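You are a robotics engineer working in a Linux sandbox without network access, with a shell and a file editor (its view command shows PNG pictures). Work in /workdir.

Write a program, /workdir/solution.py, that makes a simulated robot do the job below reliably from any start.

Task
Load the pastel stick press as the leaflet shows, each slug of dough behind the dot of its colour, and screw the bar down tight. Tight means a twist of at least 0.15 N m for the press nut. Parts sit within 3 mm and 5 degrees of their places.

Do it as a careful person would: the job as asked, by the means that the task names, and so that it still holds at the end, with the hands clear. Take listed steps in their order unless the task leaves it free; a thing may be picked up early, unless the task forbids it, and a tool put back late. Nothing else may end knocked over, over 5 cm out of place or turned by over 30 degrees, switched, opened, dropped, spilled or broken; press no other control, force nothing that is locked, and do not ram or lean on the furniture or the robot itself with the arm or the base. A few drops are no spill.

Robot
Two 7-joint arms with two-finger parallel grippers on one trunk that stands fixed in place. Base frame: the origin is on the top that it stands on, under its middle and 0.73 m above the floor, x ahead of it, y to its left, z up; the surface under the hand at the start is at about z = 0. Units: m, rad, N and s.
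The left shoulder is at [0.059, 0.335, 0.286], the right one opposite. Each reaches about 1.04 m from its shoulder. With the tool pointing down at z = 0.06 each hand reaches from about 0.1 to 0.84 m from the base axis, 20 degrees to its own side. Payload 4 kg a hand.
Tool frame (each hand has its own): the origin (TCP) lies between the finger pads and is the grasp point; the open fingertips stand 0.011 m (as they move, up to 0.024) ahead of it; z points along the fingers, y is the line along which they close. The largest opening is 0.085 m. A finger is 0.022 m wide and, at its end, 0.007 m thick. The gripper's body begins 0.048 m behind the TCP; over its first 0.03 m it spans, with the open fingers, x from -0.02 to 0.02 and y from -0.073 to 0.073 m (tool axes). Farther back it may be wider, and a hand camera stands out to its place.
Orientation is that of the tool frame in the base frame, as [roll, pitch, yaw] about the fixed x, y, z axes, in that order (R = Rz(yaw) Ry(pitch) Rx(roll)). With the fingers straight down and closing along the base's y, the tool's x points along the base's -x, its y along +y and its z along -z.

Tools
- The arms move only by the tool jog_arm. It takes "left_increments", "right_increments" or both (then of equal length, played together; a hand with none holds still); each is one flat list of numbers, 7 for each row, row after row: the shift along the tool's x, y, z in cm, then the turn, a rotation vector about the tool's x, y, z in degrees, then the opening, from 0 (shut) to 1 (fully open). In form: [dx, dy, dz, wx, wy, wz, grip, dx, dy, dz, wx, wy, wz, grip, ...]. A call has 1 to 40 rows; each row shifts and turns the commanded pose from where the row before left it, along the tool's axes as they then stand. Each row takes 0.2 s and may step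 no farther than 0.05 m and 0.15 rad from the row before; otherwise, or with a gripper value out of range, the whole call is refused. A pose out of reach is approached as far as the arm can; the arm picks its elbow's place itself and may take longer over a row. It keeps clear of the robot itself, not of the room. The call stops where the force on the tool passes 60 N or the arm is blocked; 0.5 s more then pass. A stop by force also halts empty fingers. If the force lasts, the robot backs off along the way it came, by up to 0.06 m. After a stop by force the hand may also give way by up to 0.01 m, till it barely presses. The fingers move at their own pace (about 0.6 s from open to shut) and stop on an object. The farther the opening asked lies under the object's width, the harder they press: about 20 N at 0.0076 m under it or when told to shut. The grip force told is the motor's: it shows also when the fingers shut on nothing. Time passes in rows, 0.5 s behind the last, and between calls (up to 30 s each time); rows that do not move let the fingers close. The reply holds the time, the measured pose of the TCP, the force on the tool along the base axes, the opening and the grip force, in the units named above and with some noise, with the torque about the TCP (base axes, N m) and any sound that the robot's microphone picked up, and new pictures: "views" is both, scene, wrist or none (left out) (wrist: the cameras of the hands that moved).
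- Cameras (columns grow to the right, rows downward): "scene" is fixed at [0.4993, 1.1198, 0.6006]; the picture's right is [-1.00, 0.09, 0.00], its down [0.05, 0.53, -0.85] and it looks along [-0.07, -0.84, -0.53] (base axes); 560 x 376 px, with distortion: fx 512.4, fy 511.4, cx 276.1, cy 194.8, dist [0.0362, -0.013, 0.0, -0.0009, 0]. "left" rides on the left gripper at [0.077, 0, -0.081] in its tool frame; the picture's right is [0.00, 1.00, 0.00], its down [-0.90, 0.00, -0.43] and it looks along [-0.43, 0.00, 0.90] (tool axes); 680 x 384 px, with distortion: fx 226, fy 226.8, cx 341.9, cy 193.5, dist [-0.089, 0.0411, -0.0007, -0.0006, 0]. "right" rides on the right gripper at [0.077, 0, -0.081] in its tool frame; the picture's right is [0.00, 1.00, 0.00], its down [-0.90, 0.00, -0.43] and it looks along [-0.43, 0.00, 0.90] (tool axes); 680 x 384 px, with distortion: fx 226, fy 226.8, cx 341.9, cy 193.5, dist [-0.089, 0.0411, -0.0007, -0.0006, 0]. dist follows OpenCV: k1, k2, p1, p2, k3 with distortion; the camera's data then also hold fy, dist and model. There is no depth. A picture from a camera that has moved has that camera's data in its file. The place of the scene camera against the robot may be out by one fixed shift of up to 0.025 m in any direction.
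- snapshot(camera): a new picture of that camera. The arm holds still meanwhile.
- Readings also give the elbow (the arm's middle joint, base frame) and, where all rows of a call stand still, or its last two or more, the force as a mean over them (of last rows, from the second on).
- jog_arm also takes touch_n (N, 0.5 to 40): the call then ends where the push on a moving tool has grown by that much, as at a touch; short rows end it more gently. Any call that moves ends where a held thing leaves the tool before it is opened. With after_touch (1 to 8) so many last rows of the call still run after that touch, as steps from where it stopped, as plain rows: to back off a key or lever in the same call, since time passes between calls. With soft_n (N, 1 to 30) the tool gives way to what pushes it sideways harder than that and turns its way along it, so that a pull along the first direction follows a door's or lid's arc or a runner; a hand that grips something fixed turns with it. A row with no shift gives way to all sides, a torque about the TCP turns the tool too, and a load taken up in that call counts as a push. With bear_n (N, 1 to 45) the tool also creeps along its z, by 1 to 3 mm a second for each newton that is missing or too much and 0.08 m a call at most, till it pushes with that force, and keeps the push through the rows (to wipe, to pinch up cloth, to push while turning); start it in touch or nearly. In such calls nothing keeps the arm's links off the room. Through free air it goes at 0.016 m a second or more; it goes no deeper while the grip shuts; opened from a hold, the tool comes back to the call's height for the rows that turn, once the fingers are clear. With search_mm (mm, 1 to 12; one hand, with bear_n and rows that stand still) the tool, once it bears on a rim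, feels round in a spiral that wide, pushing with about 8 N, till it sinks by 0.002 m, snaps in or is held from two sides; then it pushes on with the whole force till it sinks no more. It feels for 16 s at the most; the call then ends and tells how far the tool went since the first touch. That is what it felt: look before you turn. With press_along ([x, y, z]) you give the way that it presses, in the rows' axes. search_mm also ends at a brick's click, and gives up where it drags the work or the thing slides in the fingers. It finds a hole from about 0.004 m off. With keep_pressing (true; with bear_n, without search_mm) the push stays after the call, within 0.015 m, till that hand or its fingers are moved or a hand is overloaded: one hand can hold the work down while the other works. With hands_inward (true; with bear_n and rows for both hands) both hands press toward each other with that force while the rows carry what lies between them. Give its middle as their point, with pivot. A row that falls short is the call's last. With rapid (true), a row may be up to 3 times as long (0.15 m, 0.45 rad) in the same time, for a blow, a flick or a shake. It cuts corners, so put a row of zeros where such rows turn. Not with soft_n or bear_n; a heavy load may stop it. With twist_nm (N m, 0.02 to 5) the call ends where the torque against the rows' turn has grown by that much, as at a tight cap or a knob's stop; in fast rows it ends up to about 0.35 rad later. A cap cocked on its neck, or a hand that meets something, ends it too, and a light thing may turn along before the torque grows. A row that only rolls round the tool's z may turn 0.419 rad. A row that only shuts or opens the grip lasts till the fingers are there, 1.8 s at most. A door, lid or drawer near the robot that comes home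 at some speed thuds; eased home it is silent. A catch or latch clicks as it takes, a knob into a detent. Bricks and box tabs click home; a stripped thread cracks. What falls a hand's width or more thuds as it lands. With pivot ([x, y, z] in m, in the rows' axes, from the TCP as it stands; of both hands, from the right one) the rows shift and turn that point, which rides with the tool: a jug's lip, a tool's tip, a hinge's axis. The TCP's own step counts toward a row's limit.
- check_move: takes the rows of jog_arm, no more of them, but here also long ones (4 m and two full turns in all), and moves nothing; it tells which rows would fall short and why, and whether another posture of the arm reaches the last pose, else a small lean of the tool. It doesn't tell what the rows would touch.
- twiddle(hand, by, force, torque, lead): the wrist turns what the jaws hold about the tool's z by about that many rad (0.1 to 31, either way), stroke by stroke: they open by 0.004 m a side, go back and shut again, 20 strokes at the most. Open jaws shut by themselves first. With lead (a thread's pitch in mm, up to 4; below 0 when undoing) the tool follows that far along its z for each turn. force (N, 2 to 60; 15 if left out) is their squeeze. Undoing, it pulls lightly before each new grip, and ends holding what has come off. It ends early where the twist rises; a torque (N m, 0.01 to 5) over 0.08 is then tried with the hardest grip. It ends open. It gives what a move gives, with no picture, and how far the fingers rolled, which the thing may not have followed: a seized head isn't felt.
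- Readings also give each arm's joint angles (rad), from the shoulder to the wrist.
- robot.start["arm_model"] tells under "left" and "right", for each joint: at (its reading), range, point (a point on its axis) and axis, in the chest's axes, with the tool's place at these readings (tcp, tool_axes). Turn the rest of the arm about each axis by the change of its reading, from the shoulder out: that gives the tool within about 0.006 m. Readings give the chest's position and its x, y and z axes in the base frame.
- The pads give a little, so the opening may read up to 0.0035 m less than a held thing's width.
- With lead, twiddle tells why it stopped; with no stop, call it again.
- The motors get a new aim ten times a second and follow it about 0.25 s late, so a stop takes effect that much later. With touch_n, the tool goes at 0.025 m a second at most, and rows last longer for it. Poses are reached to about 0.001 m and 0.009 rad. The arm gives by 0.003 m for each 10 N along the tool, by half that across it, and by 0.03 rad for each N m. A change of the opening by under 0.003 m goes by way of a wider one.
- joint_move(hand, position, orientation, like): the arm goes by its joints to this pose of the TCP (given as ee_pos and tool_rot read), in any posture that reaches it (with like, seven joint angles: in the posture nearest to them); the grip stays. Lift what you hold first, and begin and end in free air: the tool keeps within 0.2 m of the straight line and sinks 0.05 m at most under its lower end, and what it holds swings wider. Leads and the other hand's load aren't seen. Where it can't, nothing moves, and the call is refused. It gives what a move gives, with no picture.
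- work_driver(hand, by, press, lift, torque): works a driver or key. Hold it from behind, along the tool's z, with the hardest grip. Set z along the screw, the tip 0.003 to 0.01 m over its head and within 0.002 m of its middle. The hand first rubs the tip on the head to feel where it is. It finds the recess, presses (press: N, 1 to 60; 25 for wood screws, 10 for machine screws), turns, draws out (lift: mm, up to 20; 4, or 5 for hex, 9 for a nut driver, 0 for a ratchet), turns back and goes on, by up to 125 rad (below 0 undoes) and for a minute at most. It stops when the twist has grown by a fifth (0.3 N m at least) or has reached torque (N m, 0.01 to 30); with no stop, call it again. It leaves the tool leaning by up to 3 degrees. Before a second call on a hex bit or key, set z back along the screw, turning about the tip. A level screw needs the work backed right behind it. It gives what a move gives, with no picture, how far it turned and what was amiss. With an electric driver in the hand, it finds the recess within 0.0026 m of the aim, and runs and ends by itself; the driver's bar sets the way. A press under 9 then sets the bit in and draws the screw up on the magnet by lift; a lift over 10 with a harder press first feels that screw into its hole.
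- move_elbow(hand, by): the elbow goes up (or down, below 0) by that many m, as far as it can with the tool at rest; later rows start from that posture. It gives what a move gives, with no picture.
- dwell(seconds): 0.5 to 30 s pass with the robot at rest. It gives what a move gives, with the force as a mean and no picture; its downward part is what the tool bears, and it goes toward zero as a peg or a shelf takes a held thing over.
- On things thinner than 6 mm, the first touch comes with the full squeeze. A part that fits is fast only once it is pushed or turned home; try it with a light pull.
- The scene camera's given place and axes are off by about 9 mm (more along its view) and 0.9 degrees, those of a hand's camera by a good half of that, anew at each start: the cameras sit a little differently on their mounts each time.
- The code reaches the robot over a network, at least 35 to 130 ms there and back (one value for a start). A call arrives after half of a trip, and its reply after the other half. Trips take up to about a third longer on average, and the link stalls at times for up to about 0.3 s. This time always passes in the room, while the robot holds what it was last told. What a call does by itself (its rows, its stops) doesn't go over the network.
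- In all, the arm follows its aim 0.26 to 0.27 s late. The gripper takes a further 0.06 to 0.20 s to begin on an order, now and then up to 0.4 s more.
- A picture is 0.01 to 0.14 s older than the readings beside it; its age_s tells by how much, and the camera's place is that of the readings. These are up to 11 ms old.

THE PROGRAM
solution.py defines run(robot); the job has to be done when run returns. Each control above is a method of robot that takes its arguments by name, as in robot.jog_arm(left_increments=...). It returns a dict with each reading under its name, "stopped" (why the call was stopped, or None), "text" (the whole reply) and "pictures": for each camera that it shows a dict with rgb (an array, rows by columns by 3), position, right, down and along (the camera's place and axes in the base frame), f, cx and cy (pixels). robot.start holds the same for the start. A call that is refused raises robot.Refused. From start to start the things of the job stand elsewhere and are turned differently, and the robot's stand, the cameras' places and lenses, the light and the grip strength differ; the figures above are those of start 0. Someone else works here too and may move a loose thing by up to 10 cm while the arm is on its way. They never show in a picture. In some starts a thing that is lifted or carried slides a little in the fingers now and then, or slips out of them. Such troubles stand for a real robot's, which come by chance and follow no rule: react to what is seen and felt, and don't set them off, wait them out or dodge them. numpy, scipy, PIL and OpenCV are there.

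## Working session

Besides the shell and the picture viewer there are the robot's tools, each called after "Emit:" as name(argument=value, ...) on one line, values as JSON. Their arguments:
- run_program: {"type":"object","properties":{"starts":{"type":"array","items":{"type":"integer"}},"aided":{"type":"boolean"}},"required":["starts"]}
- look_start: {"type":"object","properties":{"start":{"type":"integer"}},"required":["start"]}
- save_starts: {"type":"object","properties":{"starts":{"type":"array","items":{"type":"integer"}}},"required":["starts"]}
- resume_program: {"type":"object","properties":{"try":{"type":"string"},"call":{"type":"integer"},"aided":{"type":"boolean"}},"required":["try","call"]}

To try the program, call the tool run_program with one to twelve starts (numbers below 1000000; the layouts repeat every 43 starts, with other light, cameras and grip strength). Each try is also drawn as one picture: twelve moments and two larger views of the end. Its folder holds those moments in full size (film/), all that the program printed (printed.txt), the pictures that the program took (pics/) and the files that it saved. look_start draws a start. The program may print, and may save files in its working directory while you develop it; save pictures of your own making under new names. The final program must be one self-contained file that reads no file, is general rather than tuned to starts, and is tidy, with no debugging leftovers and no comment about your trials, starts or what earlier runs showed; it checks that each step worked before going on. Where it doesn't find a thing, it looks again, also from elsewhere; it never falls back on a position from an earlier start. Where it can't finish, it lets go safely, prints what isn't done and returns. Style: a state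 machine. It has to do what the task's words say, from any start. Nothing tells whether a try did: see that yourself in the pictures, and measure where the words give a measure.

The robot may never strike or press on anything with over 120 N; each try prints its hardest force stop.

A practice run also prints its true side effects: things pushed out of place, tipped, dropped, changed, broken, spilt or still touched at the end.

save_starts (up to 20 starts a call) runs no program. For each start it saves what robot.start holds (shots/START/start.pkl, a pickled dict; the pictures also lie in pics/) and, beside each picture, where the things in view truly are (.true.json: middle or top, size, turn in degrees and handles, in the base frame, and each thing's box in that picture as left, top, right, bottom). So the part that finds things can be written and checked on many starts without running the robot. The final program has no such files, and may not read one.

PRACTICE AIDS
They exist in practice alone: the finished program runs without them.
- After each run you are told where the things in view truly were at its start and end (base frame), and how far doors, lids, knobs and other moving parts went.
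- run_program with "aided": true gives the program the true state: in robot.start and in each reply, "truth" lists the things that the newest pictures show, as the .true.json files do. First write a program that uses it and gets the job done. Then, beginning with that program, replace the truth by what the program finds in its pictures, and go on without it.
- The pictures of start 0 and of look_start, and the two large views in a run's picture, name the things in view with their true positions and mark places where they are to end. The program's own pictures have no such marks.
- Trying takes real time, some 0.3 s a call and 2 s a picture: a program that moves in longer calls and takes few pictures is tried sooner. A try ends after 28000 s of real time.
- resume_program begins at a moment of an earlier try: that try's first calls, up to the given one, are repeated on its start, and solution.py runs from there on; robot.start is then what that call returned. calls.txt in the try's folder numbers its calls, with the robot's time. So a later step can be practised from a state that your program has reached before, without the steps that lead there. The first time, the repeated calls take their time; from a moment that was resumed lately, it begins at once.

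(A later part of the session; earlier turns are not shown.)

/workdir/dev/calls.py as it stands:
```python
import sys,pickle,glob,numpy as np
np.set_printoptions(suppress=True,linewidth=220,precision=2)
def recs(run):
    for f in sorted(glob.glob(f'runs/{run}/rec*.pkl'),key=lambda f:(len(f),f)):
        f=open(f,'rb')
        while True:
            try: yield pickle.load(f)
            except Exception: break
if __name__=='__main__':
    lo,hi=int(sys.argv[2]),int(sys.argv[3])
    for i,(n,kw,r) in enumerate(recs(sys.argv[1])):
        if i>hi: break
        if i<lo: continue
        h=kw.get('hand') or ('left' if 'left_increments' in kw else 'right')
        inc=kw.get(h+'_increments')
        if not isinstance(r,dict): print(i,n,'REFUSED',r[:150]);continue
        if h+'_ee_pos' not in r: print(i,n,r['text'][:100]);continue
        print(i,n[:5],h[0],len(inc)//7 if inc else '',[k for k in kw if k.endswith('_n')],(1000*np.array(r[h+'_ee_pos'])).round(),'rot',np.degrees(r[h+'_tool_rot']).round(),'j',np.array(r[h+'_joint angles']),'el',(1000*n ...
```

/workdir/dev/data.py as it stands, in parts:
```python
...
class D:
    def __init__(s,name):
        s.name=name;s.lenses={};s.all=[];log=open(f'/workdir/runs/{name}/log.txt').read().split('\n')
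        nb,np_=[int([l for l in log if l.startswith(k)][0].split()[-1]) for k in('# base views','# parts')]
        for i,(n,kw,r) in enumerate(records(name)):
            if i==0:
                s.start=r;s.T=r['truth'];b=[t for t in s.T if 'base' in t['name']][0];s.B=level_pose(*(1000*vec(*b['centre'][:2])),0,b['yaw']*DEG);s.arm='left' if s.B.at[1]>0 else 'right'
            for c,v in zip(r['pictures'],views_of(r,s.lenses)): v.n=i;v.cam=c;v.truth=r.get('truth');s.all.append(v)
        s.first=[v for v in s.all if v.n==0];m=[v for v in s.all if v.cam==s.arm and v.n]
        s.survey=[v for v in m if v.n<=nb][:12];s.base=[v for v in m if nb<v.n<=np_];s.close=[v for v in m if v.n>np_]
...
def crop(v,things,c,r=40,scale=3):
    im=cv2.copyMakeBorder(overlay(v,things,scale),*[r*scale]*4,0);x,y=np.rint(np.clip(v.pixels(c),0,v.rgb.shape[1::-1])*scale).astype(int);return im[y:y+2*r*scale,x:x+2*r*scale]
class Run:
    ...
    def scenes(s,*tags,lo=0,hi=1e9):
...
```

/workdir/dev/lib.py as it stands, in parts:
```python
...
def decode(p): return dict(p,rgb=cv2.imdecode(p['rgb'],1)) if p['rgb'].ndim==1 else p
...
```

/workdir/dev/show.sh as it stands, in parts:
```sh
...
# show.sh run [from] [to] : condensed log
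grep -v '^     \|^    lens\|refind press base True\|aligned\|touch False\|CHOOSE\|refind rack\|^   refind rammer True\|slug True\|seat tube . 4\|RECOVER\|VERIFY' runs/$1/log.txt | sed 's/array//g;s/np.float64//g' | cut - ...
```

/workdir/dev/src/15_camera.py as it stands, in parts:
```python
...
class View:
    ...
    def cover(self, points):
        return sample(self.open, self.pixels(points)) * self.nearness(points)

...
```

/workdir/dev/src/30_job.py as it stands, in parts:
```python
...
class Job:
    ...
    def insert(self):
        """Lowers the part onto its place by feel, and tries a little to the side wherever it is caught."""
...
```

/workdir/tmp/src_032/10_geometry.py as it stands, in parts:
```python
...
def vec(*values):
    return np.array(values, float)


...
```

Emit:
run_program(starts=[1,2,4,6,8,10,11], aided=true)

```text
start 1: the program ran to its end; ended at 1062 s after 217 calls; force stops 0; side effects: none; picture: runs/033_start1/film.png
truly, at the start (base frame, m): press base middle [0.315, 0.406, 0.067], turned -48.0 degrees; mould tube middle [0.681, 0.356, 0.03], turned 138.0 degrees; pastel dough slug middle [0.583, 0.486, 0.024], turned -139.0 degrees; rammer middle [0.239, 0.19, 0.022], turned -133.0 degrees; mould tube middle [0.719, 0.383, 0.03], turned -69.0 degrees; pastel dough slug middle [0.493, 0.47, 0.024], turned -139.0 degrees; rammer middle [0.395, 0.097, 0.022], turned -162.0 degrees; mould tube middle [0.437, 0.66, 0.03], turned 152.0 degrees; pastel dough slug middle [0.533, 0.504, 0.024], turned -139.0 degrees; rammer middle [0.175, 0.168, 0.022], turned 45.0 degrees; mould tube middle [0.633, 0.292, 0.03], turned 153.0 degrees; pastel dough slug middle [0.572, 0.538, 0.024], turned -139.0 degrees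; rammer middle [0.34, 0.239, 0.022], turned 87.0 degrees; mould tube middle [0.452, 0.412, 0.03], turned 116.0 degrees; pastel dough slug middle [0.543, 0.452, 0.024], turned -139.0 degrees; rammer middle [0.187, 0.389, 0.022], turned 14.0 degrees
truly, at the end (base frame, m): press base middle [0.315, 0.406, 0.067], turned -48.0 degrees; mould tube middle [0.681, 0.356, 0.03], turned 138.0 degrees; pastel dough slug middle [0.583, 0.486, 0.024], turned -139.0 degrees; rammer middle [0.239, 0.19, 0.022], turned -133.0 degrees; mould tube middle [0.719, 0.383, 0.03], turned -69.0 degrees; pastel dough slug middle [0.493, 0.47, 0.024], turned -139.0 degrees; rammer middle [0.395, 0.097, 0.022], turned -162.0 degrees; mould tube middle [0.437, 0.66, 0.03], turned 152.0 degrees; pastel dough slug middle [0.533, 0.504, 0.024], turned -139.0 degrees; rammer middle [0.175, 0.168, 0.022], turned 45.0 degrees; mould tube middle [0.633, 0.292, 0.03], turned 153.0 degrees; pastel dough slug middle [0.572, 0.538, 0.024], turned -139.0 degrees; rammer middle [0.34, 0.239, 0.022], turned 87.0 degrees; mould tube middle [0.452, 0.412, 0.03], turned 116.0 degrees; pastel dough slug middle [0.543, 0.452, 0.024], turned -139.0 degrees; rammer middle [0.187, 0.389, 0.022], turned 14.0 degrees
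insert: the guide plate has left the fingers
insert: the left arm stopped: stopped in row 5 (left hand): the held thing left the tool; the commanded pose is now the measured one
search: no guide plate is in view and in reach
search: no guide plate is in view and in reach
search: no guide plate is in view and in reach
search: no guide plate is in view and in reach
search: no guide plate is in view and in reach
search: no guide plate is in view and in reach
search: no guide plate is in view and in reach
Not done: guide plate, tightening the nuts

start 2: the program ran to its end; ended at 1831 s after 643 calls; force stops 0; side effects: none; picture: runs/033_start2/film.png
truly, at the start (base frame, m): press base middle [0.672, -0.406, 0.067], turned -125.0 degrees; mould tube middle [0.732, -0.512, 0.03], turned -172.0 degrees; pastel dough slug middle [0.721, -0.674, 0.024], turned 136.0 degrees; rammer middle [0.39, -0.568, 0.022], turned 97.0 degrees; mould tube middle [0.513, -0.716, 0.03], turned 149.0 degrees; pastel dough slug middle [0.696, -0.587, 0.024], turned 136.0 degrees; rammer middle [0.493, -0.398, 0.022], turned 116.0 degrees; mould tube middle [0.798, -0.457, 0.03], turned 126.0 degrees; pastel dough slug middle [0.734, -0.623, 0.024], turned 136.0 degrees; rammer middle [0.591, -0.292, 0.022], turned -129.0 degrees; mould tube middle [0.55, -0.691, 0.03], turned 46.0 degrees; pastel dough slug middle [0.772, -0.659, 0.024], turned 136.0 degrees; rammer middle [0.457, -0.193, 0.022], turned 28.0 degrees; mould tube middle [0.556, -0.779, 0.03], turned -118.0 degrees; pastel dough slug middle [0.683, -0.638, 0.024], turned 136.0 degrees; rammer middle [0.318, -0.162, 0.022], turned 180.0 degrees
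truly, at the end (base frame, m): press base middle [0.672, -0.406, 0.067], turned -125.0 degrees; mould tube middle [0.672, -0.405, 0.046], turned -147.0 degrees; pastel dough slug middle [0.717, -0.342, 0.042], turned 116.0 degrees; rammer middle [0.716, -0.343, 0.084], turned 136.0 degrees; mould tube middle [0.695, -0.375, 0.046], turned 144.0 degrees; pastel dough slug middle [0.694, -0.375, 0.042], turned 129.0 degrees; rammer middle [0.672, -0.405, 0.084], turned 108.0 degrees; mould tube middle [0.651, -0.437, 0.046], turned 15.0 degrees; pastel dough slug middle [0.672, -0.406, 0.042], turned 165.0 degrees; rammer middle [0.695, -0.374, 0.084], turned -135.0 degrees; mould tube middle [0.716, -0.343, 0.046], turned 71.0 degrees; pastel dough slug middle [0.651, -0.436, 0.042], turned 179.0 degrees; rammer middle [0.651, -0.437, 0.084], turned 8.0 degrees; mould tube middle [0.629, -0.468, 0.046], turned -158.0 degrees; pastel dough slug middle [0.629, -0.468, 0.042], turned 131.0 degrees; rammer middle [0.629, -0.467, 0.084], turned 101.0 degrees
insert: the tube has left the fingers
insert: the guide plate has left the fingers
insert: the red slug has left the fingers
insert: the green slug has left the fingers
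insert: the purple slug has left the fingers
insert: the rammer has left the fingers
insert: the rammer has left the fingers
insert: the nut has left the fingers
Not done: tightening the nuts

start 4: the program ran to its end; ended at 1770 s after 596 calls; force stops 0; side effects: none; picture: runs/033_start4/film.png
truly, at the start (base frame, m): press base middle [0.392, 0.468, 0.067], turned -135.0 degrees; mould tube middle [0.391, 0.592, 0.03], turned -145.0 degrees; pastel dough slug middle [0.583, 0.651, 0.024], turned -143.0 degrees; rammer middle [0.259, 0.477, 0.022], turned 150.0 degrees; mould tube middle [0.694, 0.525, 0.03], turned 21.0 degrees; pastel dough slug middle [0.493, 0.64, 0.024], turned -143.0 degrees; rammer middle [0.163, 0.137, 0.022], turned -18.0 degrees; mould tube middle [0.728, 0.557, 0.03], turned 87.0 degrees; pastel dough slug middle [0.534, 0.671, 0.024], turned -143.0 degrees; rammer middle [0.384, 0.184, 0.022], turned 132.0 degrees; mould tube middle [0.411, 0.714, 0.03], turned -77.0 degrees; pastel dough slug middle [0.575, 0.703, 0.024], turned -143.0 degrees; rammer middle [0.33, 0.186, 0.022], turned 40.0 degrees; mould tube middle [0.277, 0.596, 0.03], turned -78.0 degrees; pastel dough slug middle [0.541, 0.619, 0.024], turned -143.0 degrees; rammer middle [0.321, 0.099, 0.022], turned -160.0 degrees
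truly, at the end (base frame, m): press base middle [0.392, 0.468, 0.067], turned -135.0 degrees; rammer middle [0.392, 0.468, 0.084], turned 150.0 degrees; mould tube middle [0.419, 0.495, 0.046], turned 27.0 degrees; rammer middle [0.365, 0.442, 0.084], turned 124.0 degrees; rammer middle [0.419, 0.495, 0.084], turned 132.0 degrees; rammer middle [0.445, 0.522, 0.084], turned -109.0 degrees; rammer middle [0.338, 0.414, 0.084], turned 109.0 degrees; yoke plate middle [0.392, 0.468, 0.051], turned 45.0 degrees; pressure bar middle [0.393, 0.468, 0.113], turned -135.0 degrees; press nut middle [0.313, 0.389, 0.134], turned -113.0 degrees; press nut middle [0.471, 0.547, 0.135], turned -110.0 degrees; rammer holder middle [0.289, 0.255, 0.01], turned -134.0 degrees; stick press leaflet middle [0.683, 0.294, 0.133], turned -140.0 degrees
insert: the tube has left the fingers
insert: the guide plate has left the fingers
insert: the blue slug has left the fingers
insert: the rammer has left the fingers
insert: the rammer has left the fingers
insert: the nut has left the fingers
insert: the nut has left the fingers
Not done: tightening the nuts

start 6: the program ran to its end; ended at 1957 s after 666 calls; force stops 0; side effects: none; picture: runs/033_start6/film.png
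truly, at the start (base frame, m): press base middle [0.539, -0.458, 0.067], turned 137.0 degrees; mould tube middle [0.716, -0.369, 0.03], turned -79.0 degrees; pastel dough slug middle [0.718, -0.652, 0.024], turned 131.0 degrees; rammer middle [0.644, -0.358, 0.022], turned 22.0 degrees; mould tube middle [0.735, -0.416, 0.03], turned 169.0 degrees; pastel dough slug middle [0.701, -0.563, 0.024], turned 131.0 degrees; rammer middle [0.48, -0.262, 0.022], turned -70.0 degrees; mould tube middle [0.551, -0.773, 0.03], turned -42.0 degrees; pastel dough slug middle [0.735, -0.602, 0.024], turned 131.0 degrees; rammer middle [0.329, -0.212, 0.022], turned 136.0 degrees; mould tube middle [0.664, -0.44, 0.03], turned 92.0 degrees; pastel dough slug middle [0.769, -0.642, 0.024], turned 131.0 degrees; rammer middle [0.523, -0.316, 0.022], turned -50.0 degrees; mould tube middle [0.611, -0.407, 0.03], turned 65.0 degrees; pastel dough slug middle [0.684, -0.613, 0.024], turned 131.0 degrees; rammer middle [0.459, -0.21, 0.022], turned 15.0 degrees
truly, at the end (base frame, m): press base middle [0.539, -0.458, 0.067], turned 137.0 degrees; mould tube middle [0.595, -0.51, 0.046], turned 115.0 degrees; pastel dough slug middle [0.594, -0.509, 0.042], turned 125.0 degrees; rammer middle [0.567, -0.485, 0.084], turned 38.0 degrees; mould tube middle [0.567, -0.484, 0.046], turned 170.0 degrees; pastel dough slug middle [0.567, -0.484, 0.042], turned -29.0 degrees; rammer middle [0.512, -0.432, 0.084], turned 127.0 degrees; mould tube middle [0.438, -0.303, 0.011], turned -179.0 degrees; pastel dough slug middle [0.538, -0.458, 0.042], turned 123.0 degrees; rammer middle [0.594, -0.51, 0.084], turned -11.0 degrees; mould tube middle [0.539, -0.458, 0.046], turned 86.0 degrees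; pastel dough slug middle [0.511, -0.434, 0.042], turned 161.0 degrees; rammer middle [0.483, -0.407, 0.084], turned 115.0 degrees; mould tube middle [0.629, -0.252, 0.011], turned 178.0 degrees; pastel dough slug middle [0.483, -0.407, 0.042], turned 98.0 degrees; rammer middle [0.539, -0.458, 0.084], turned -12.0 degrees
insert: the tube has left the fingers
insert: the guide plate has left the fingers
insert: the guide plate has left the fingers
insert: the red slug has left the fingers
insert: the green slug has left the fingers
insert: the purple slug has left the fingers
insert: the rammer has left the fingers
pick: the fingers met something on the way to the nut
pick: the fingers met something on the way to the nut
pick: the fingers met something on the way to the nut
pick: the fingers met something on the way to the nut
insert: the nut has left the fingers
Not done: tightening the nuts

start 8: the program ran to its end; ended at 2629 s after 831 calls; force stops 0; side effects: none; picture: runs/033_start8/film.png
truly, at the start (base frame, m): press base middle [0.428, 0.442, 0.067], turned -135.0 degrees; mould tube middle [0.685, 0.583, 0.034], turned -135.0 degrees; pastel dough slug middle [0.636, 0.616, 0.024], turned -138.0 degrees; rammer middle [0.276, 0.405, 0.022], turned -26.0 degrees; mould tube middle [0.354, 0.657, 0.03], turned -86.0 degrees; pastel dough slug middle [0.548, 0.597, 0.024], turned -138.0 degrees; rammer middle [0.319, 0.082, 0.022], turned -126.0 degrees; mould tube middle [0.722, 0.606, 0.03], turned -150.0 degrees; pastel dough slug middle [0.586, 0.632, 0.024], turned -138.0 degrees; rammer middle [0.22, 0.446, 0.022], turned -69.0 degrees; mould tube middle [0.712, 0.421, 0.03], turned 122.0 degrees; pastel dough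 slug middle [0.625, 0.667, 0.024], turned -138.0 degrees; rammer middle [0.342, 0.155, 0.022], turned -131.0 degrees; mould tube middle [0.51, 0.687, 0.03], turned -164.0 degrees; pastel dough slug middle [0.598, 0.581, 0.024], turned -138.0 degrees; rammer middle [0.255, 0.133, 0.022], turned 94.0 degrees
truly, at the end (base frame, m): press base middle [0.428, 0.442, 0.067], turned -135.0 degrees; mould tube middle [0.401, 0.415, 0.046], turned -137.0 degrees; pastel dough slug middle [0.481, 0.496, 0.042], turned -143.0 degrees; rammer middle [0.402, 0.415, 0.084], turned -27.0 degrees; mould tube middle [0.428, 0.442, 0.046], turned -85.0 degrees; pastel dough slug middle [0.455, 0.469, 0.042], turned 6.0 degrees; rammer middle [0.482, 0.496, 0.084], turned -126.0 degrees; mould tube middle [0.374, 0.388, 0.046], turned 101.0 degrees; pastel dough slug middle [0.427, 0.442, 0.042], turned -141.0 degrees; rammer middle [0.428, 0.442, 0.084], turned -54.0 degrees; mould tube middle [0.455, 0.468, 0.046], turned 119.0 degrees; pastel dough slug middle [0.401, 0.416, 0.042], turned -141.0 degrees; rammer middle [0.454, 0.468, 0.084], turned 50.0 degrees; mould tube middle [0.482, 0.496, 0.046], turned -43.0 degrees; pastel dough slug middle [0.374, 0.389, 0.042], turned -140.0 degrees; rammer middle [0.374, 0.388, 0.084], turned 163.0 degrees
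insert: the guide plate has left the fingers
insert: the red slug has left the fingers
insert: the rammer has left the fingers
insert: the rammer has left the fingers
insert: the rammer has left the fingers
set_down: the left hand has no clear way
set_down: the left hand has no clear way
insert: the left hand has no clear way
insert: the bar has left the fingers
insert: the nut has left the fingers
insert: the nut has left the fingers
locate: the nut needs another approach
locate: the nut is not where it was seen
locate: the nut needs another approach
locate: the nut is not where it was seen
locate: the nut needs another approach
locate: the nut is not where it was seen
locate: the nut needs another approach
locate: the nut needs another approach
Not done: nut 2, tightening the nuts

start 10: the program ran to its end; ended at 1609 s after 586 calls; force stops 0; side effects: none; picture: runs/033_start10/film.png
truly, at the start (base frame, m): press base middle [0.483, -0.398, 0.067], turned 135.0 degrees; mould tube middle [0.556, -0.743, 0.03], turned 108.0 degrees; pastel dough slug middle [0.662, -0.589, 0.024], turned 134.0 degrees; rammer middle [0.533, -0.293, 0.022], turned -162.0 degrees; mould tube middle [0.463, -0.65, 0.03], turned -39.0 degrees; pastel dough slug middle [0.641, -0.5, 0.024], turned 134.0 degrees; rammer middle [0.59, -0.353, 0.022], turned -99.0 degrees; mould tube middle [0.528, -0.698, 0.03], turned 113.0 degrees; pastel dough slug middle [0.677, -0.538, 0.024], turned 134.0 degrees; rammer middle [0.379, -0.055, 0.022], turned 159.0 degrees; mould tube middle [0.682, -0.33, 0.03], turned 169.0 degrees; pastel dough slug middle [0.713, -0.575, 0.024], turned 134.0 degrees; rammer middle [0.466, -0.252, 0.022], turned -172.0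 degrees; mould tube middle [0.432, -0.622, 0.03], turned -125.0 degrees; pastel dough slug middle [0.626, -0.551, 0.024], turned 134.0 degrees; rammer middle [0.157, -0.304, 0.022], turned 71.0 degrees
truly, at the end (base frame, m): press base middle [0.483, -0.398, 0.067], turned 135.0 degrees; mould tube middle [0.429, -0.343, 0.046], turned 110.0 degrees; pastel dough slug middle [0.536, -0.451, 0.042], turned 126.0 degrees; rammer middle [0.51, -0.424, 0.084], turned -162.0 degrees; mould tube middle [0.457, -0.371, 0.046], turned -39.0 degrees; pastel dough slug middle [0.51, -0.425, 0.042], turned 133.0 degrees; rammer middle [0.537, -0.452, 0.084], turned -99.0 degrees; mould tube middle [0.483, -0.397, 0.046], turned 113.0 degrees; pastel dough slug middle [0.483, -0.397, 0.042], turned 133.0 degrees; rammer middle [0.484, -0.398, 0.084], turned 158.0 degrees; mould tube middle [0.537, -0.451, 0.046], turned -101.0 degrees; pastel dough slug middle [0.456, -0.371, 0.042], turned -146.0 degrees; rammer middle [0.457, -0.371, 0.084], turned -157.0 degrees; mould tube middle [0.51, -0.424, 0.046], turned -125.0 degrees; pastel dough slug middle [0.429, -0.343, 0.042], turned 122.0 degrees; yoke plate middle [0.483, -0.398, 0.051], turned 135.0 degrees
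insert: the guide plate has left the fingers
insert: the blue slug has left the fingers
insert: the bar has left the fingers
insert: the nut has left the fingers
insert: the nut has left the fingers
locate: the nut needs another approach
insert: the nut has left the fingers
Not done: tightening the nuts

start 11: the program ran to its end; ended at 2332 s after 734 calls; force stops 1, the hardest at 60 N; side effects: sp rammer3 on the floor; picture: runs/033_start11/film.png
truly, at the start (base frame, m): press base middle [0.298, 0.453, 0.067], turned -50.0 degrees; mould tube middle [0.63, 0.344, 0.03], turned 51.0 degrees; pastel dough slug middle [0.603, 0.606, 0.024], turned -129.0 degrees; rammer middle [0.384, 0.532, 0.022], turned -98.0 degrees; mould tube middle [0.793, 0.462, 0.03], turned 115.0 degrees; pastel dough slug middle [0.519, 0.574, 0.024], turned -129.0 degrees; rammer middle [0.25, 0.3, 0.022], turned -52.0 degrees; mould tube middle [0.406, 0.717, 0.03], turned -141.0 degrees; pastel dough slug middle [0.551, 0.615, 0.024], turned -129.0 degrees; rammer middle [0.491, 0.193, 0.022], turned -146.0 degrees; mould tube middle [0.754, 0.487, 0.03], turned -104.0 degrees; pastel dough slug middle [0.584, 0.655, 0.024], turned -129.0 degrees; rammer middle [0.215, 0.324, 0.022], turned -21.0 degrees; mould tube middle [0.478, 0.629, 0.03], turned 44.0 degrees; pastel dough slug middle [0.571, 0.566, 0.024], turned -129.0 degrees; rammer middle [0.158, 0.456, 0.022], turned -91.0 degrees
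truly, at the end (base frame, m): press base middle [0.298, 0.453, 0.067], turned -50.0 degrees; mould tube middle [0.298, 0.453, 0.046], turned 47.0 degrees; pastel dough slug middle [0.248, 0.512, 0.042], turned -11.0 degrees; rammer middle [0.249, 0.511, 0.084], turned -103.0 degrees; mould tube middle [0.322, 0.424, 0.046], turned -147.0 degrees; pastel dough slug middle [0.274, 0.482, 0.042], turned -123.0 degrees; rammer middle [0.298, 0.453, 0.084], turned -88.0 degrees; mould tube middle [0.249, 0.511, 0.046], turned -169.0 degrees; pastel dough slug middle [0.298, 0.453, 0.042], turned -121.0 degrees; rammer middle [0.274, 0.483, 0.084], turned -151.0 degrees; mould tube middle [0.347, 0.395, 0.046], turned 63.0 degrees; pastel dough slug middle [0.321, 0.424, 0.042], turned -124.0 degrees; mould tube middle [0.273, 0.482, 0.046], turned 11.0 degrees; pastel dough slug middle [0.346, 0.395, 0.042], turned 167.0 degrees; rammer middle [0.322, 0.424, 0.084], turned 144.0 degrees; yoke plate middle [0.297, 0.453, 0.051], turned -50.0 degrees
insert: the tube has left the fingers
insert: the tube has left the fingers
insert: the guide plate has left the fingers
insert: the red slug has left the fingers
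insert: the purple slug has left the fingers
insert: the rammer has left the fingers
insert: the rammer has left the fingers
locate: the rammer needs another approach
locate: the rammer is not where it was seen
search: no rammer is in view and in reach
locate: the rammer is not where it was seen
search: no rammer is in view and in reach
search: no rammer is in view and in reach
search: no rammer is in view and in reach
Not done: rammer 5, bar, nut 1, nut 2, tightening the nuts
```

```bash
cd /workdir; F="sed s/array//g;s/np.float64//g"; echo == 1; grep -a 'FORCED\|!!!\|^     guide\|refind guide\|plan \|END\|DOUBT\|held gap' runs/033_start1/log.txt | $F | cut -c1-130 | sed -n 3,24p; echo == 6;  grep -a 'FORCED\|!!!\|^     guide\|refind guide\|seat \|unexpl' runs/033_start6/log.txt | $F | cut -c1-170 | head -40; echo == 8; grep -a 'FORCED\|!!!\|^     nut\|refind nut\|plan \|held gap' runs/033_start8/log.txt | $F | cut -c1-130 | tail -32
```

```text
== 1
   refind guide plate True [447.1 266.3   5. ] 0.68 
   plan left [468.  287.8  25. ] pitch 0 open 60.0 cost 10 
   held gap 36.1 [30.  0. 25.] 
   FORCED DROP guide plate 7 44 [434.  296.1 179.5]
!!! [47] insert guide plate: the guide plate has left the fingers
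     guide plate [421.2 271.   13.8] 0.54 [ 0.5 -0.2  0.8] 
   refind guide plate True [422.1 271.1  14.8] 0.68 
   plan left [432.1 267.3  37. ] pitch 0 open 60.0 cost 9 
   held gap 34.8 [ 0.1  2.9 30.2] 
!!! [82] insert guide plate: the left arm stopped: stopped in row 5 (left hand): the held thing left the tool; the commanded pose 
!!! [104] search guide plate: no guide plate is in view and in reach
!!! [122] search guide plate: no guide plate is in view and in reach
!!! [139] search guide plate: no guide plate is in view and in reach
!!! [156] search guide plate: no guide plate is in view and in reach
!!! [175] search guide plate: no guide plate is in view and in reach
!!! [195] search guide plate: no guide plate is in view and in reach
!!! [216] search guide plate: no guide plate is in view and in reach
END 217 1062.2 1183
== 6
   unexplained truth []
     guide plate [ 470.9 -520.2    5. ] 0.64  
   FORCED DROP tube 1 8 22 [ 545.5 -585.1  141.6]
!!! [33] insert tube 1: the tube has left the fingers
   seat tube 1 4 False False
   seat tube 2 4 False False
   seat tube 3 4 False False
   seat tube 4 4 False False
   seat tube 5 4 False False
   unexplained truth []
     guide plate [ 471.1 -520.5    5. ] 0.65  
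   seat tube 1 2 0.68 False
   seat tube 2 2 0.63 False
   seat tube 3 2 0.66 False
   seat tube 4 2 0.7 False
   seat tube 5 2 0.6 False
   refind guide plate True [ 471.  -520.8    5. ] 0.65 
   FORCED DROP guide plate 8 9 [ 425.7 -522.5  136.9]
!!! [157] insert guide plate: the guide plate has left the fingers
   seat guide plate 4 False False
   unexplained truth []
     guide plate [ 421.  -521.4    5. ] 0.66  
   refind guide plate True [ 420.6 -521.6    5. ] 0.66 
!!! [191] insert guide plate: the guide plate has left the fingers
   seat guide plate 4 False False
   unexplained truth [('mould tube', (0.438, -0.303, 0.011)), ('mould tube', (0.577, -0.277, 0.011))]
     guide plate [ 525.7 -409.2   23.8] 0.63  
   refind guide plate True [ 525.9 -409.    24.1] 0.66 
   seat guide plate 2 0.74 False
   FORCED DROP red slug 14 15 [ 591.8 -507.6  149.4]
!!! [247] insert red slug: the red slug has left the fingers
   seat red slug 4 0.74 False
   seat red slug 2 0.56 False
   unexplained truth [('mould tube', (0.438, -0.303, 0.011)), ('mould tube', (0.577, -0.277, 0.011))]
   seat yellow slug 2 0.85 False
   FORCED DROP green slug 9 14 [ 536.  -457.2  150. ]
!!! [300] insert green slug: the green slug has left the fingers
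   seat green slug 4 False False
   unexplained truth [('mould tube', (0.438, -0.303, 0.011)), ('mould tube', (0.577, -0.277, 0.011))]
   seat green slug 2 0.96 False
== 8
   held gap 30.5 [-0.4 -0.  26.5] 
   FORCED DROP nut 1 11 12 [507.7 521.5 184.4]
!!! [659] insert nut 1: the nut has left the fingers
     nut [314.8 446.1   7. ] 0.57  
   refind nut True [314.9 445.    7. ] 0.71 
   plan left [314.9 445.   26.7] pitch 0 open 43.4 cost 10 
   held gap 30.9 [-0.5 -0.  26.7] 
   FORCED DROP nut 2 8 14 [345.8 362.5 184.2]
!!! [696] insert nut 2: the nut has left the fingers
     nut [291.8 478.1   7. ] 0.59  
   refind nut True [292.4 476.6   7. ] 0.73 
!!! [723] locate nut 2: the nut needs another approach
   plan right [286.5 465.   24.4] pitch 56 open 53.4 cost 122 STAGED
   refind nut False [292.4 476.6   7. ] 0.73 
!!! [735] locate nut 2: the nut is not where it was seen
     nut [291.1 478.6   6.4] 0.58 [-0.3 -0.4 -0.8] 
   refind nut True [292.3 477.1   3.3] 0.65 
   refind nut True [292.1 476.5   7. ] 0.65 
!!! [765] locate nut 2: the nut needs another approach
   refind nut False [292.1 476.5   7. ] 0.65 
!!! [768] locate nut 2: the nut is not where it was seen
     nut [291.  478.1   6.4] 0.45  
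   refind nut True [292.1 477.5   7. ] 0.58 
!!! [793] locate nut 2: the nut needs another approach
   refind nut False [292.1 477.5   7. ] 0.58 
!!! [796] locate nut 2: the nut is not where it was seen
     nut [292.5 477.3   7.9] 0.33 [-0.3 -0.3 -0.9] 
   refind nut True [292. 477.   3.] 0.51 
   refind nut True [292.2 476.9   7.9] 0.54 
!!! [827] locate nut 2: the nut needs another approach
   refind nut True [292.1 477.6   6.1] 0.54 
!!! [830] locate nut 2: the nut needs another approach
```

```bash
cd /workdir; F="sed s/array//g;s/np.float64//g"; echo == 11; grep -a 'FORCED\|!!!\|^     rammer\|refind rammer\|plan \|held gap\|unexpl\|stop\|thud' runs/033_start11/log.txt | $F | cut -c1-150 | tail -42; grep -a 'force\|passed' runs/033_start11/log.txt | cut -c1-200 | head
```

```text
== 11
  [700 jog_arm] ['stops so far: 1, the hardest at 60 N']
  [701 joint_move] ['stops so far: 1, the hardest at 60 N']
  [702 jog_arm] ['stops so far: 1, the hardest at 60 N']
  [703 jog_arm] ['stops so far: 1, the hardest at 60 N']
  [704 jog_arm] ['stops so far: 1, the hardest at 60 N']
  [705 jog_arm] ['stops so far: 1, the hardest at 60 N']
  [706 jog_arm] ['stops so far: 1, the hardest at 60 N']
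  [707 jog_arm] ['stops so far: 1, the hardest at 60 N']
  [708 joint_move] ['stops so far: 1, the hardest at 60 N']
  [709 jog_arm] ['stops so far: 1, the hardest at 60 N']
  [710 jog_arm] ['stops so far: 1, the hardest at 60 N']
   unexplained truth [('rammer', (1.122, 0.536, -0.72))]
     rammer [997.3 300.6  13.1] 0.34 [ 0.3 -0.9 -0.2] err[ 675.3 -123.4  -70.9]
  [711 jog_arm] ['stops so far: 1, the hardest at 60 N']
   refind rammer False [997.3 300.6  13.1] 0.0 err[ 675.3 -123.4  -70.9]
!!! [711] search rammer 5: no rammer is in view and in reach
  [712 jog_arm] ['stops so far: 1, the hardest at 60 N']
  [713 jog_arm] ['stops so far: 1, the hardest at 60 N']
  [714 joint_move] ['stops so far: 1, the hardest at 60 N']
  [715 jog_arm] ['stops so far: 1, the hardest at 60 N']
  [716 jog_arm] ['stops so far: 1, the hardest at 60 N']
  [717 jog_arm] ['stops so far: 1, the hardest at 60 N']
  [718 jog_arm] ['stops so far: 1, the hardest at 60 N']
  [719 jog_arm] ['stops so far: 1, the hardest at 60 N']
  [720 jog_arm] ['stops so far: 1, the hardest at 60 N']
  [721 jog_arm] ['stops so far: 1, the hardest at 60 N']
  [722 jog_arm] ['stops so far: 1, the hardest at 60 N']
  [723 joint_move] ['stops so far: 1, the hardest at 60 N']
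  [724 jog_arm] ['stops so far: 1, the hardest at 60 N']
  [725 jog_arm] ['stops so far: 1, the hardest at 60 N']
  [726 jog_arm] ['stops so far: 1, the hardest at 60 N']
  [727 jog_arm] ['stops so far: 1, the hardest at 60 N']
  [728 joint_move] ['stops so far: 1, the hardest at 60 N']
  [729 jog_arm] ['stops so far: 1, the hardest at 60 N']
  [730 jog_arm] ['stops so far: 1, the hardest at 60 N']
  [731 jog_arm] ['stops so far: 1, the hardest at 60 N']
  [732 jog_arm] ['stops so far: 1, the hardest at 60 N']
  [733 jog_arm] ['stops so far: 1, the hardest at 60 N']
   unexplained truth [('rammer', (1.122, 0.536, -0.72))]
     rammer [975.6 274.3  12.6] 0.39 [0.4 0.9 0.1] err[ 653.6 -149.7  -71.4]
!!! [733] search rammer 5: no rammer is in view and in reach
  [734 jog_arm] ['stops so far: 1, the hardest at 60 N']
  [669 jog_arm] ['the left wrist leant on something, up to 11 N', 'stops so far: 1, the hardest at 60 N', 'stopped in row 3 (left hand): the force on the tool passed its limit at 60 N (the readings ar
```

```bash
cd /workdir; F="sed s/array//g;s/np.float64//g"; grep -a 'FORCED\|!!!\|^     rammer\|refind rammer\|plan \|unexpl' runs/033_start11/log.txt | $F | cut -c1-150 | tail -30 | head -22; python3 dev/calls.py 033_start11 664 671 | cut -c1-220; echo; python3 dev/calls.py 033_start6 183 192 | cut -c1-220
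cat > tmp/a.py <<'EOF'
import sys;sys.path.insert(0,'dev')
from data import *
ims=[]
for n,lo,c in (('033_start1',100,vec(430,290,20)),('033_start8',715,vec(292,477,7))):
    R=Run(n)
    o=next(R.scenes('stock',lo=lo))
    V=sorted(o.views,key=lambda v:-v.cover(c))[:6:2]
    ims+=[crop(v,[],c,110,2) for v in V]
cv2.imwrite('tmp/a.png',np.vstack([np.hstack(ims[i:i+3]) for i in range(0,6,3)])[...,::-1])
EOF
python3 tmp/a.py
```

```text
   plan left [443.2 463.4  29.1] pitch 55 open 45.6 cost 49 STAGED
   refind rammer True [452.3 759.7  22. ] 0.66 err[-0.7 -0.3 -0. ]
   plan left [452.3 759.7  51.2] pitch 0 open 45.6 cost 6 
   FORCED DROP rammer 5 11 17 [347.6 394.9 149.2]
!!! [587] insert rammer 5: the rammer has left the fingers
   unexplained truth [('rammer', (1.122, 0.536, -0.72))]
     rammer [ 87.8 -17.1  31.1] 0.41 [0.3 0.2 0.9] err[-234.2 -441.1  -52.9]
   refind rammer True [ 68.6 -20.7  21.5] 0.42 err[-253.4 -444.7  -62.5]
   refind rammer True [149.7 -53.5  14. ] 0.44 err[-172.3 -477.5  -70. ]
!!! [616] locate rammer 5: the rammer needs another approach
   refind rammer False [149.7 -53.5  14. ] 0.44 err[-172.3 -477.5  -70. ]
!!! [620] locate rammer 5: the rammer is not where it was seen
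   unexplained truth [('rammer', (1.122, 0.536, -0.72))]
     rammer [330.1 407.8  64.3] 0.34 [ 0.7  0.7 -0. ] err[  8.1 -16.2 -19.7]
   refind rammer False [330.1 407.8  64.3] 0.0 err[  8.1 -16.2 -19.7]
!!! [644] search rammer 5: no rammer is in view and in reach
   unexplained truth [('rammer', (1.122, 0.536, -0.72))]
     rammer [490.8  89.   13.2] 0.49 [-0.7  0.7  0.2] err[ 168.8 -335.   -70.8]
   refind rammer False [490.8  89.   13.2] 0.49 err[ 168.8 -335.   -70.8]
!!! [667] locate rammer 5: the rammer is not where it was seen
   unexplained truth [('rammer', (1.122, 0.536, -0.72))]
     rammer [ 603.2 -105.3   15.7] 0.38 [-0.9 -0.2  0.4] err[ 281.2 -529.3  -68.3]
664 jog_a l 16 [] [451. 243. 325.] rot [-180.    0. -158.] j [-0.02  0.24 -0.3   1.54  0.07  1.38  2.46] el [156. 335. 695.] gap 85 F [-0. -0. -1.]  
665 jog_a l 13 [] [434. 156. 112.] rot [ 168.   34. -139.] j [1.16 0.7  0.45 1.86 0.41 0.88 1.27] el [174.  84. 607.] gap 60 F [ 0.  0. -0.]  
666 jog_a l 11 [] [435.  -1. 121.] rot [ 169.   18. -135.] j [1.03 0.79 0.25 1.37 0.12 1.21 1.44] el [219.  72. 582.] gap 60 F [ 0. -1. -0.]  
667 jog_a l 9 [] [509.  26. 137.] rot [ 168.   34. -139.] j [1.09 0.9  0.36 1.25 0.33 1.27 1.4 ] el [220.  43. 544.] gap 60 F [0. 1. 0.]  
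668 jog_a l 5 [] [511.  24. 201.] rot [ 168.   34. -139.] j [1.09 0.83 0.38 1.18 0.33 1.4  1.47] el [210.  56. 572.] gap 60 F [0. 1. 1.]  
669 jog_a l 5 [] [511.  26. 227.] rot [ 168.   34. -139.] j [1.08 0.8  0.38 1.14 0.34 1.45 1.49] el [208.  63. 577.] gap 60 F [ 0.  1. -0.] stopped in row 3 (left hand): the force on the tool passed its limit a 
670 joint l  [] [511.  26. 227.] rot [ 167.   34. -139.] j [1.18 0.83 0.58 1.15 0.2  1.42 1.59] el [189.  46. 567.] gap 60 F [-0.  0. -0.]  
671 jog_a l 24 [] [298. 454. 175.] rot [180.   0. -18.] j [ 0.57  0.17  1.21  2.27 -0.22  0.83  1.09] el [132. 296. 698.] gap 85 F [ 0.  0. -0.]  

183 jog_a r 10 [] [ 384. -591.  131.] rot [-180.   24.  -30.] j [-0.59  0.74  0.08  1.45  0.01  1.37  0.15] el [ 293. -492.  598.] gap 60 F [-1. -0.  0.]  
184 jog_a r 2 [] [ 384. -591.  131.] rot [-180.   24.  -30.] j [-0.59  0.74  0.08  1.45  0.01  1.36  0.15] el [ 293. -492.  598.] gap 43 F [1. 1. 0.]  
185 jog_a r 10 [] [ 464. -546.   71.] rot [180.  24. -30.] j [-0.47  0.92  0.06  1.3  -0.05  1.35  0.01] el [ 356. -484.  540.] gap 43 F [-0.  0. -1.]  
186 check_move every row is in reach
187 jog_a r 12 ['touch_n'] [ 465. -548.   29.] rot [180.  24. -30.] j [-0.47  0.98  0.06  1.31 -0.06  1.27  0.02] el [ 368. -496.  518.] gap 43 F [ 1.  0. -0.]  
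188 jog_a r 2 [] [ 466. -548.   29.] rot [180.  24. -30.] j [-0.47  0.98  0.06  1.31 -0.06  1.27  0.02] el [ 372. -496.  518.] gap 36 F [-0.  0.  1.]  
189 jog_a r 3 [] [ 465. -548.   42.] rot [180.  24. -30.] j [-0.47  0.96  0.06  1.31 -0.06  1.29  0.02] el [ 367. -490.  524.] gap 36 F [ 0.  0. -1.]  
190 jog_a r 10 [] [ 455. -519.  118.] rot [-180.   24.  -43.] j [-0.48  0.8   0.07  1.38 -0.14  1.37 -0.16] el [ 325. -472.  584.] gap 36 F [ 0. -1. -1.]  
191 jog_a r 15 [] [ 540. -427.  181.] rot [180.  24. -41.] j [-0.29  0.82  0.04  1.11 -0.18  1.6  -0.36] el [ 354. -420.  573.] gap 27 F [ 0.  4. -0.] stopped in row 7 (right hand): the held thing left the tool; the comm
192 jog_a r 2 [] [ 537. -433.  180.] rot [179.  23. -42.] j [-0.29  0.81  0.05  1.12 -0.18  1.6  -0.37] el [ 353. -424.  570.] gap 43 F [0. 0. 0.]  
```

View /workdir/tmp/a.png

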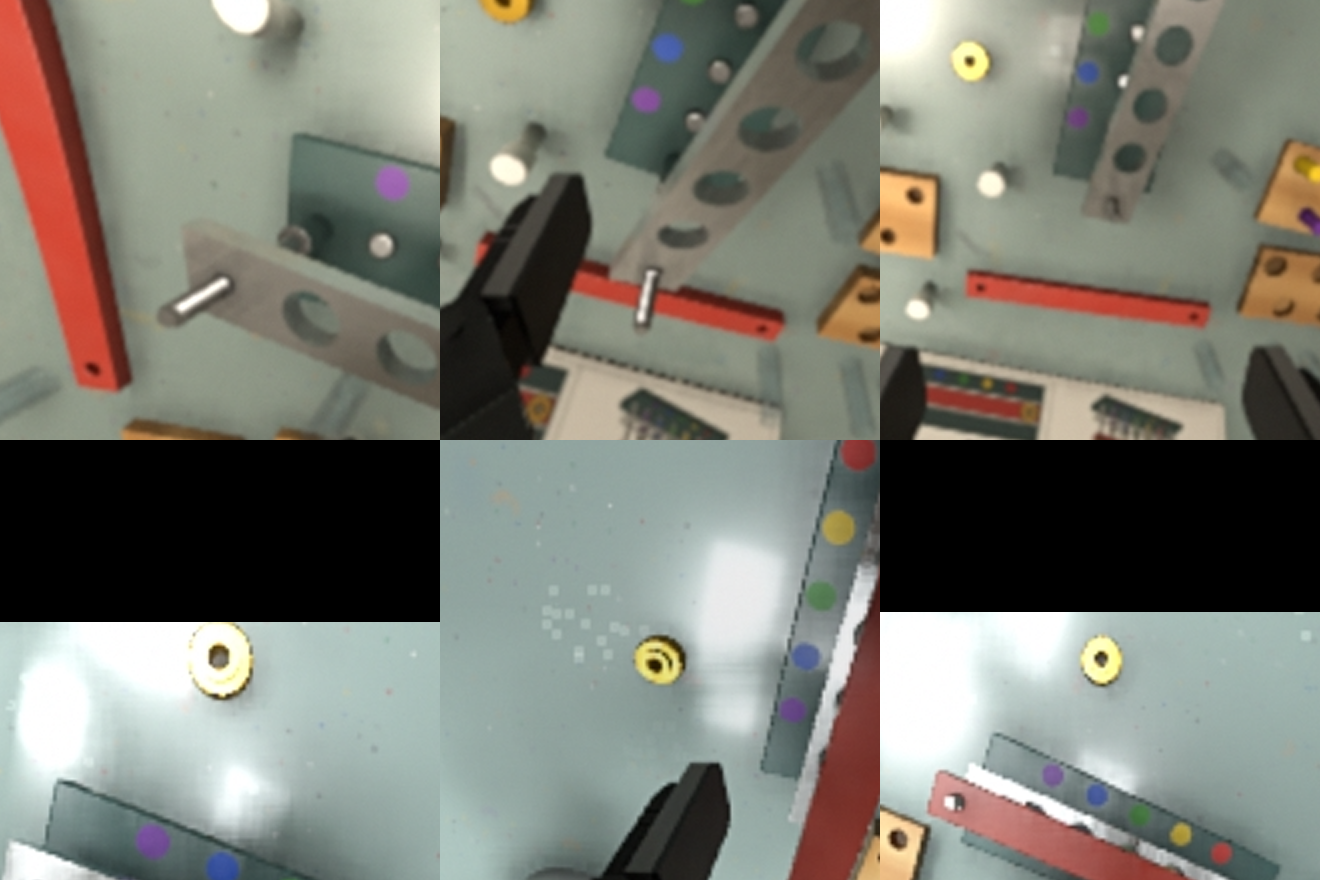

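```bash
cd /workdir; python3 dev/calls.py 033_start1 74 83 | cut -c1-70,125-220; grep -a '^  \[\(8[0-3]\) ' runs/033_start1/log.txt | cut -c1-250;  grep -a '^  \[\(19[0-2]\) ' runs/033_start6/log.txt | cut -c1-250; grep -a '^  \[669' runs/033_start11/log.txt | cut -c1-700
cat > tmp/a.py <<'EOF'
import sys;sys.path.insert(0,'dev')
from data import *
ims=[]
for n,ks in (('033_start1',range(78,83)),('033_start6',range(190,192)),('033_start11',[667])):
    R=Run(n)
    for k in ks:
        for p in R.R[k][2]['pictures'].values(): ims.append(cv2.putText(cv2.resize(decode(p)['rgb'],None,fx=.66,fy=.66),f'{n[4:]} {k}',(5,20),0,.6,(255,0,255),2))
ims+=[0*ims[0]]*(-len(ims)%3)
cv2.imwrite('tmp/a.png',np.vstack([np.hstack(ims[i:i+3]) for i in range(0,len(ims),3)])[...,::-1])
EOF
python3 tmp/a.py
```

```text
74 jog_a l 12 ['touch_n'] [433. 267.  37.] rot [-148.    0.   69.] j [3. 537.] gap 60 F [ 1.  0. -0.]  
75 jog_a l 2 [] [432. 267.  38.] rot [-148.    0.   69.] j [ 0.25  0.9ap 35 F [ 2. -1.  0.]  
76 jog_a l 3 [] [433. 267.  51.] rot [-148.    0.   69.] j [ 0.24  0.9ap 35 F [-0. -0. -1.]  
77 jog_a l 30 [] [221. 358. 116.] rot [-180.   17.  -48.] j [-0.01  0.gap 34 F [ 0.  0. -2.]  
78 jog_a l 15 [] [381. 518. 136.] rot [-180.    0.  -48.] j [-0.53  0.gap 34 F [ 0. -0. -2.]  
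79 jog_a l 9 [] [317. 407. 191.] rot [-180.   -1.  -49.] j [-0.38  0.0ap 34 F [ 0. -0. -3.]  
80 jog_a l 8 ['touch_n'] [317. 407. 171.] rot [-180.   -1.  -49.] j [-. 703.] gap 34 F [ 0. -0. -2.]  
81 jog_a l 1 [] [317. 407. 170.] rot [-180.   -1.  -49.] j [-0.38  0.1ap 34 F [ 0.  0. -2.]  
82 jog_a l 33 ['touch_n', 'soft_n'] [317. 406. 162.] rot [180.  -1. -4110. 354. 701.] gap 26 F [-1. -0. -0.] stopped in row 5 (left hand): the held thing left the too
83 jog_a l 2 [] [317. 406. 162.] rot [180.  -1. -49.] j [-0.38  0.13 -61 F [-0.  0. -1.]  
  [82 jog_arm] ['stopped in row 5 (left hand): the held thing left the tool; the commanded pose is now the measured one']
  [191 jog_arm] ['heard: thud', 'stopped in row 7 (right hand): the held thing left the tool; the commanded pose is now the measured one']
  [669 jog_arm] ['the left wrist leant on something, up to 11 N', 'stops so far: 1, the hardest at 60 N', 'stopped in row 3 (left hand): the force on the tool passed its limit at 60 N (the readings are from after the stop); the commanded pose is now the measured one']
```

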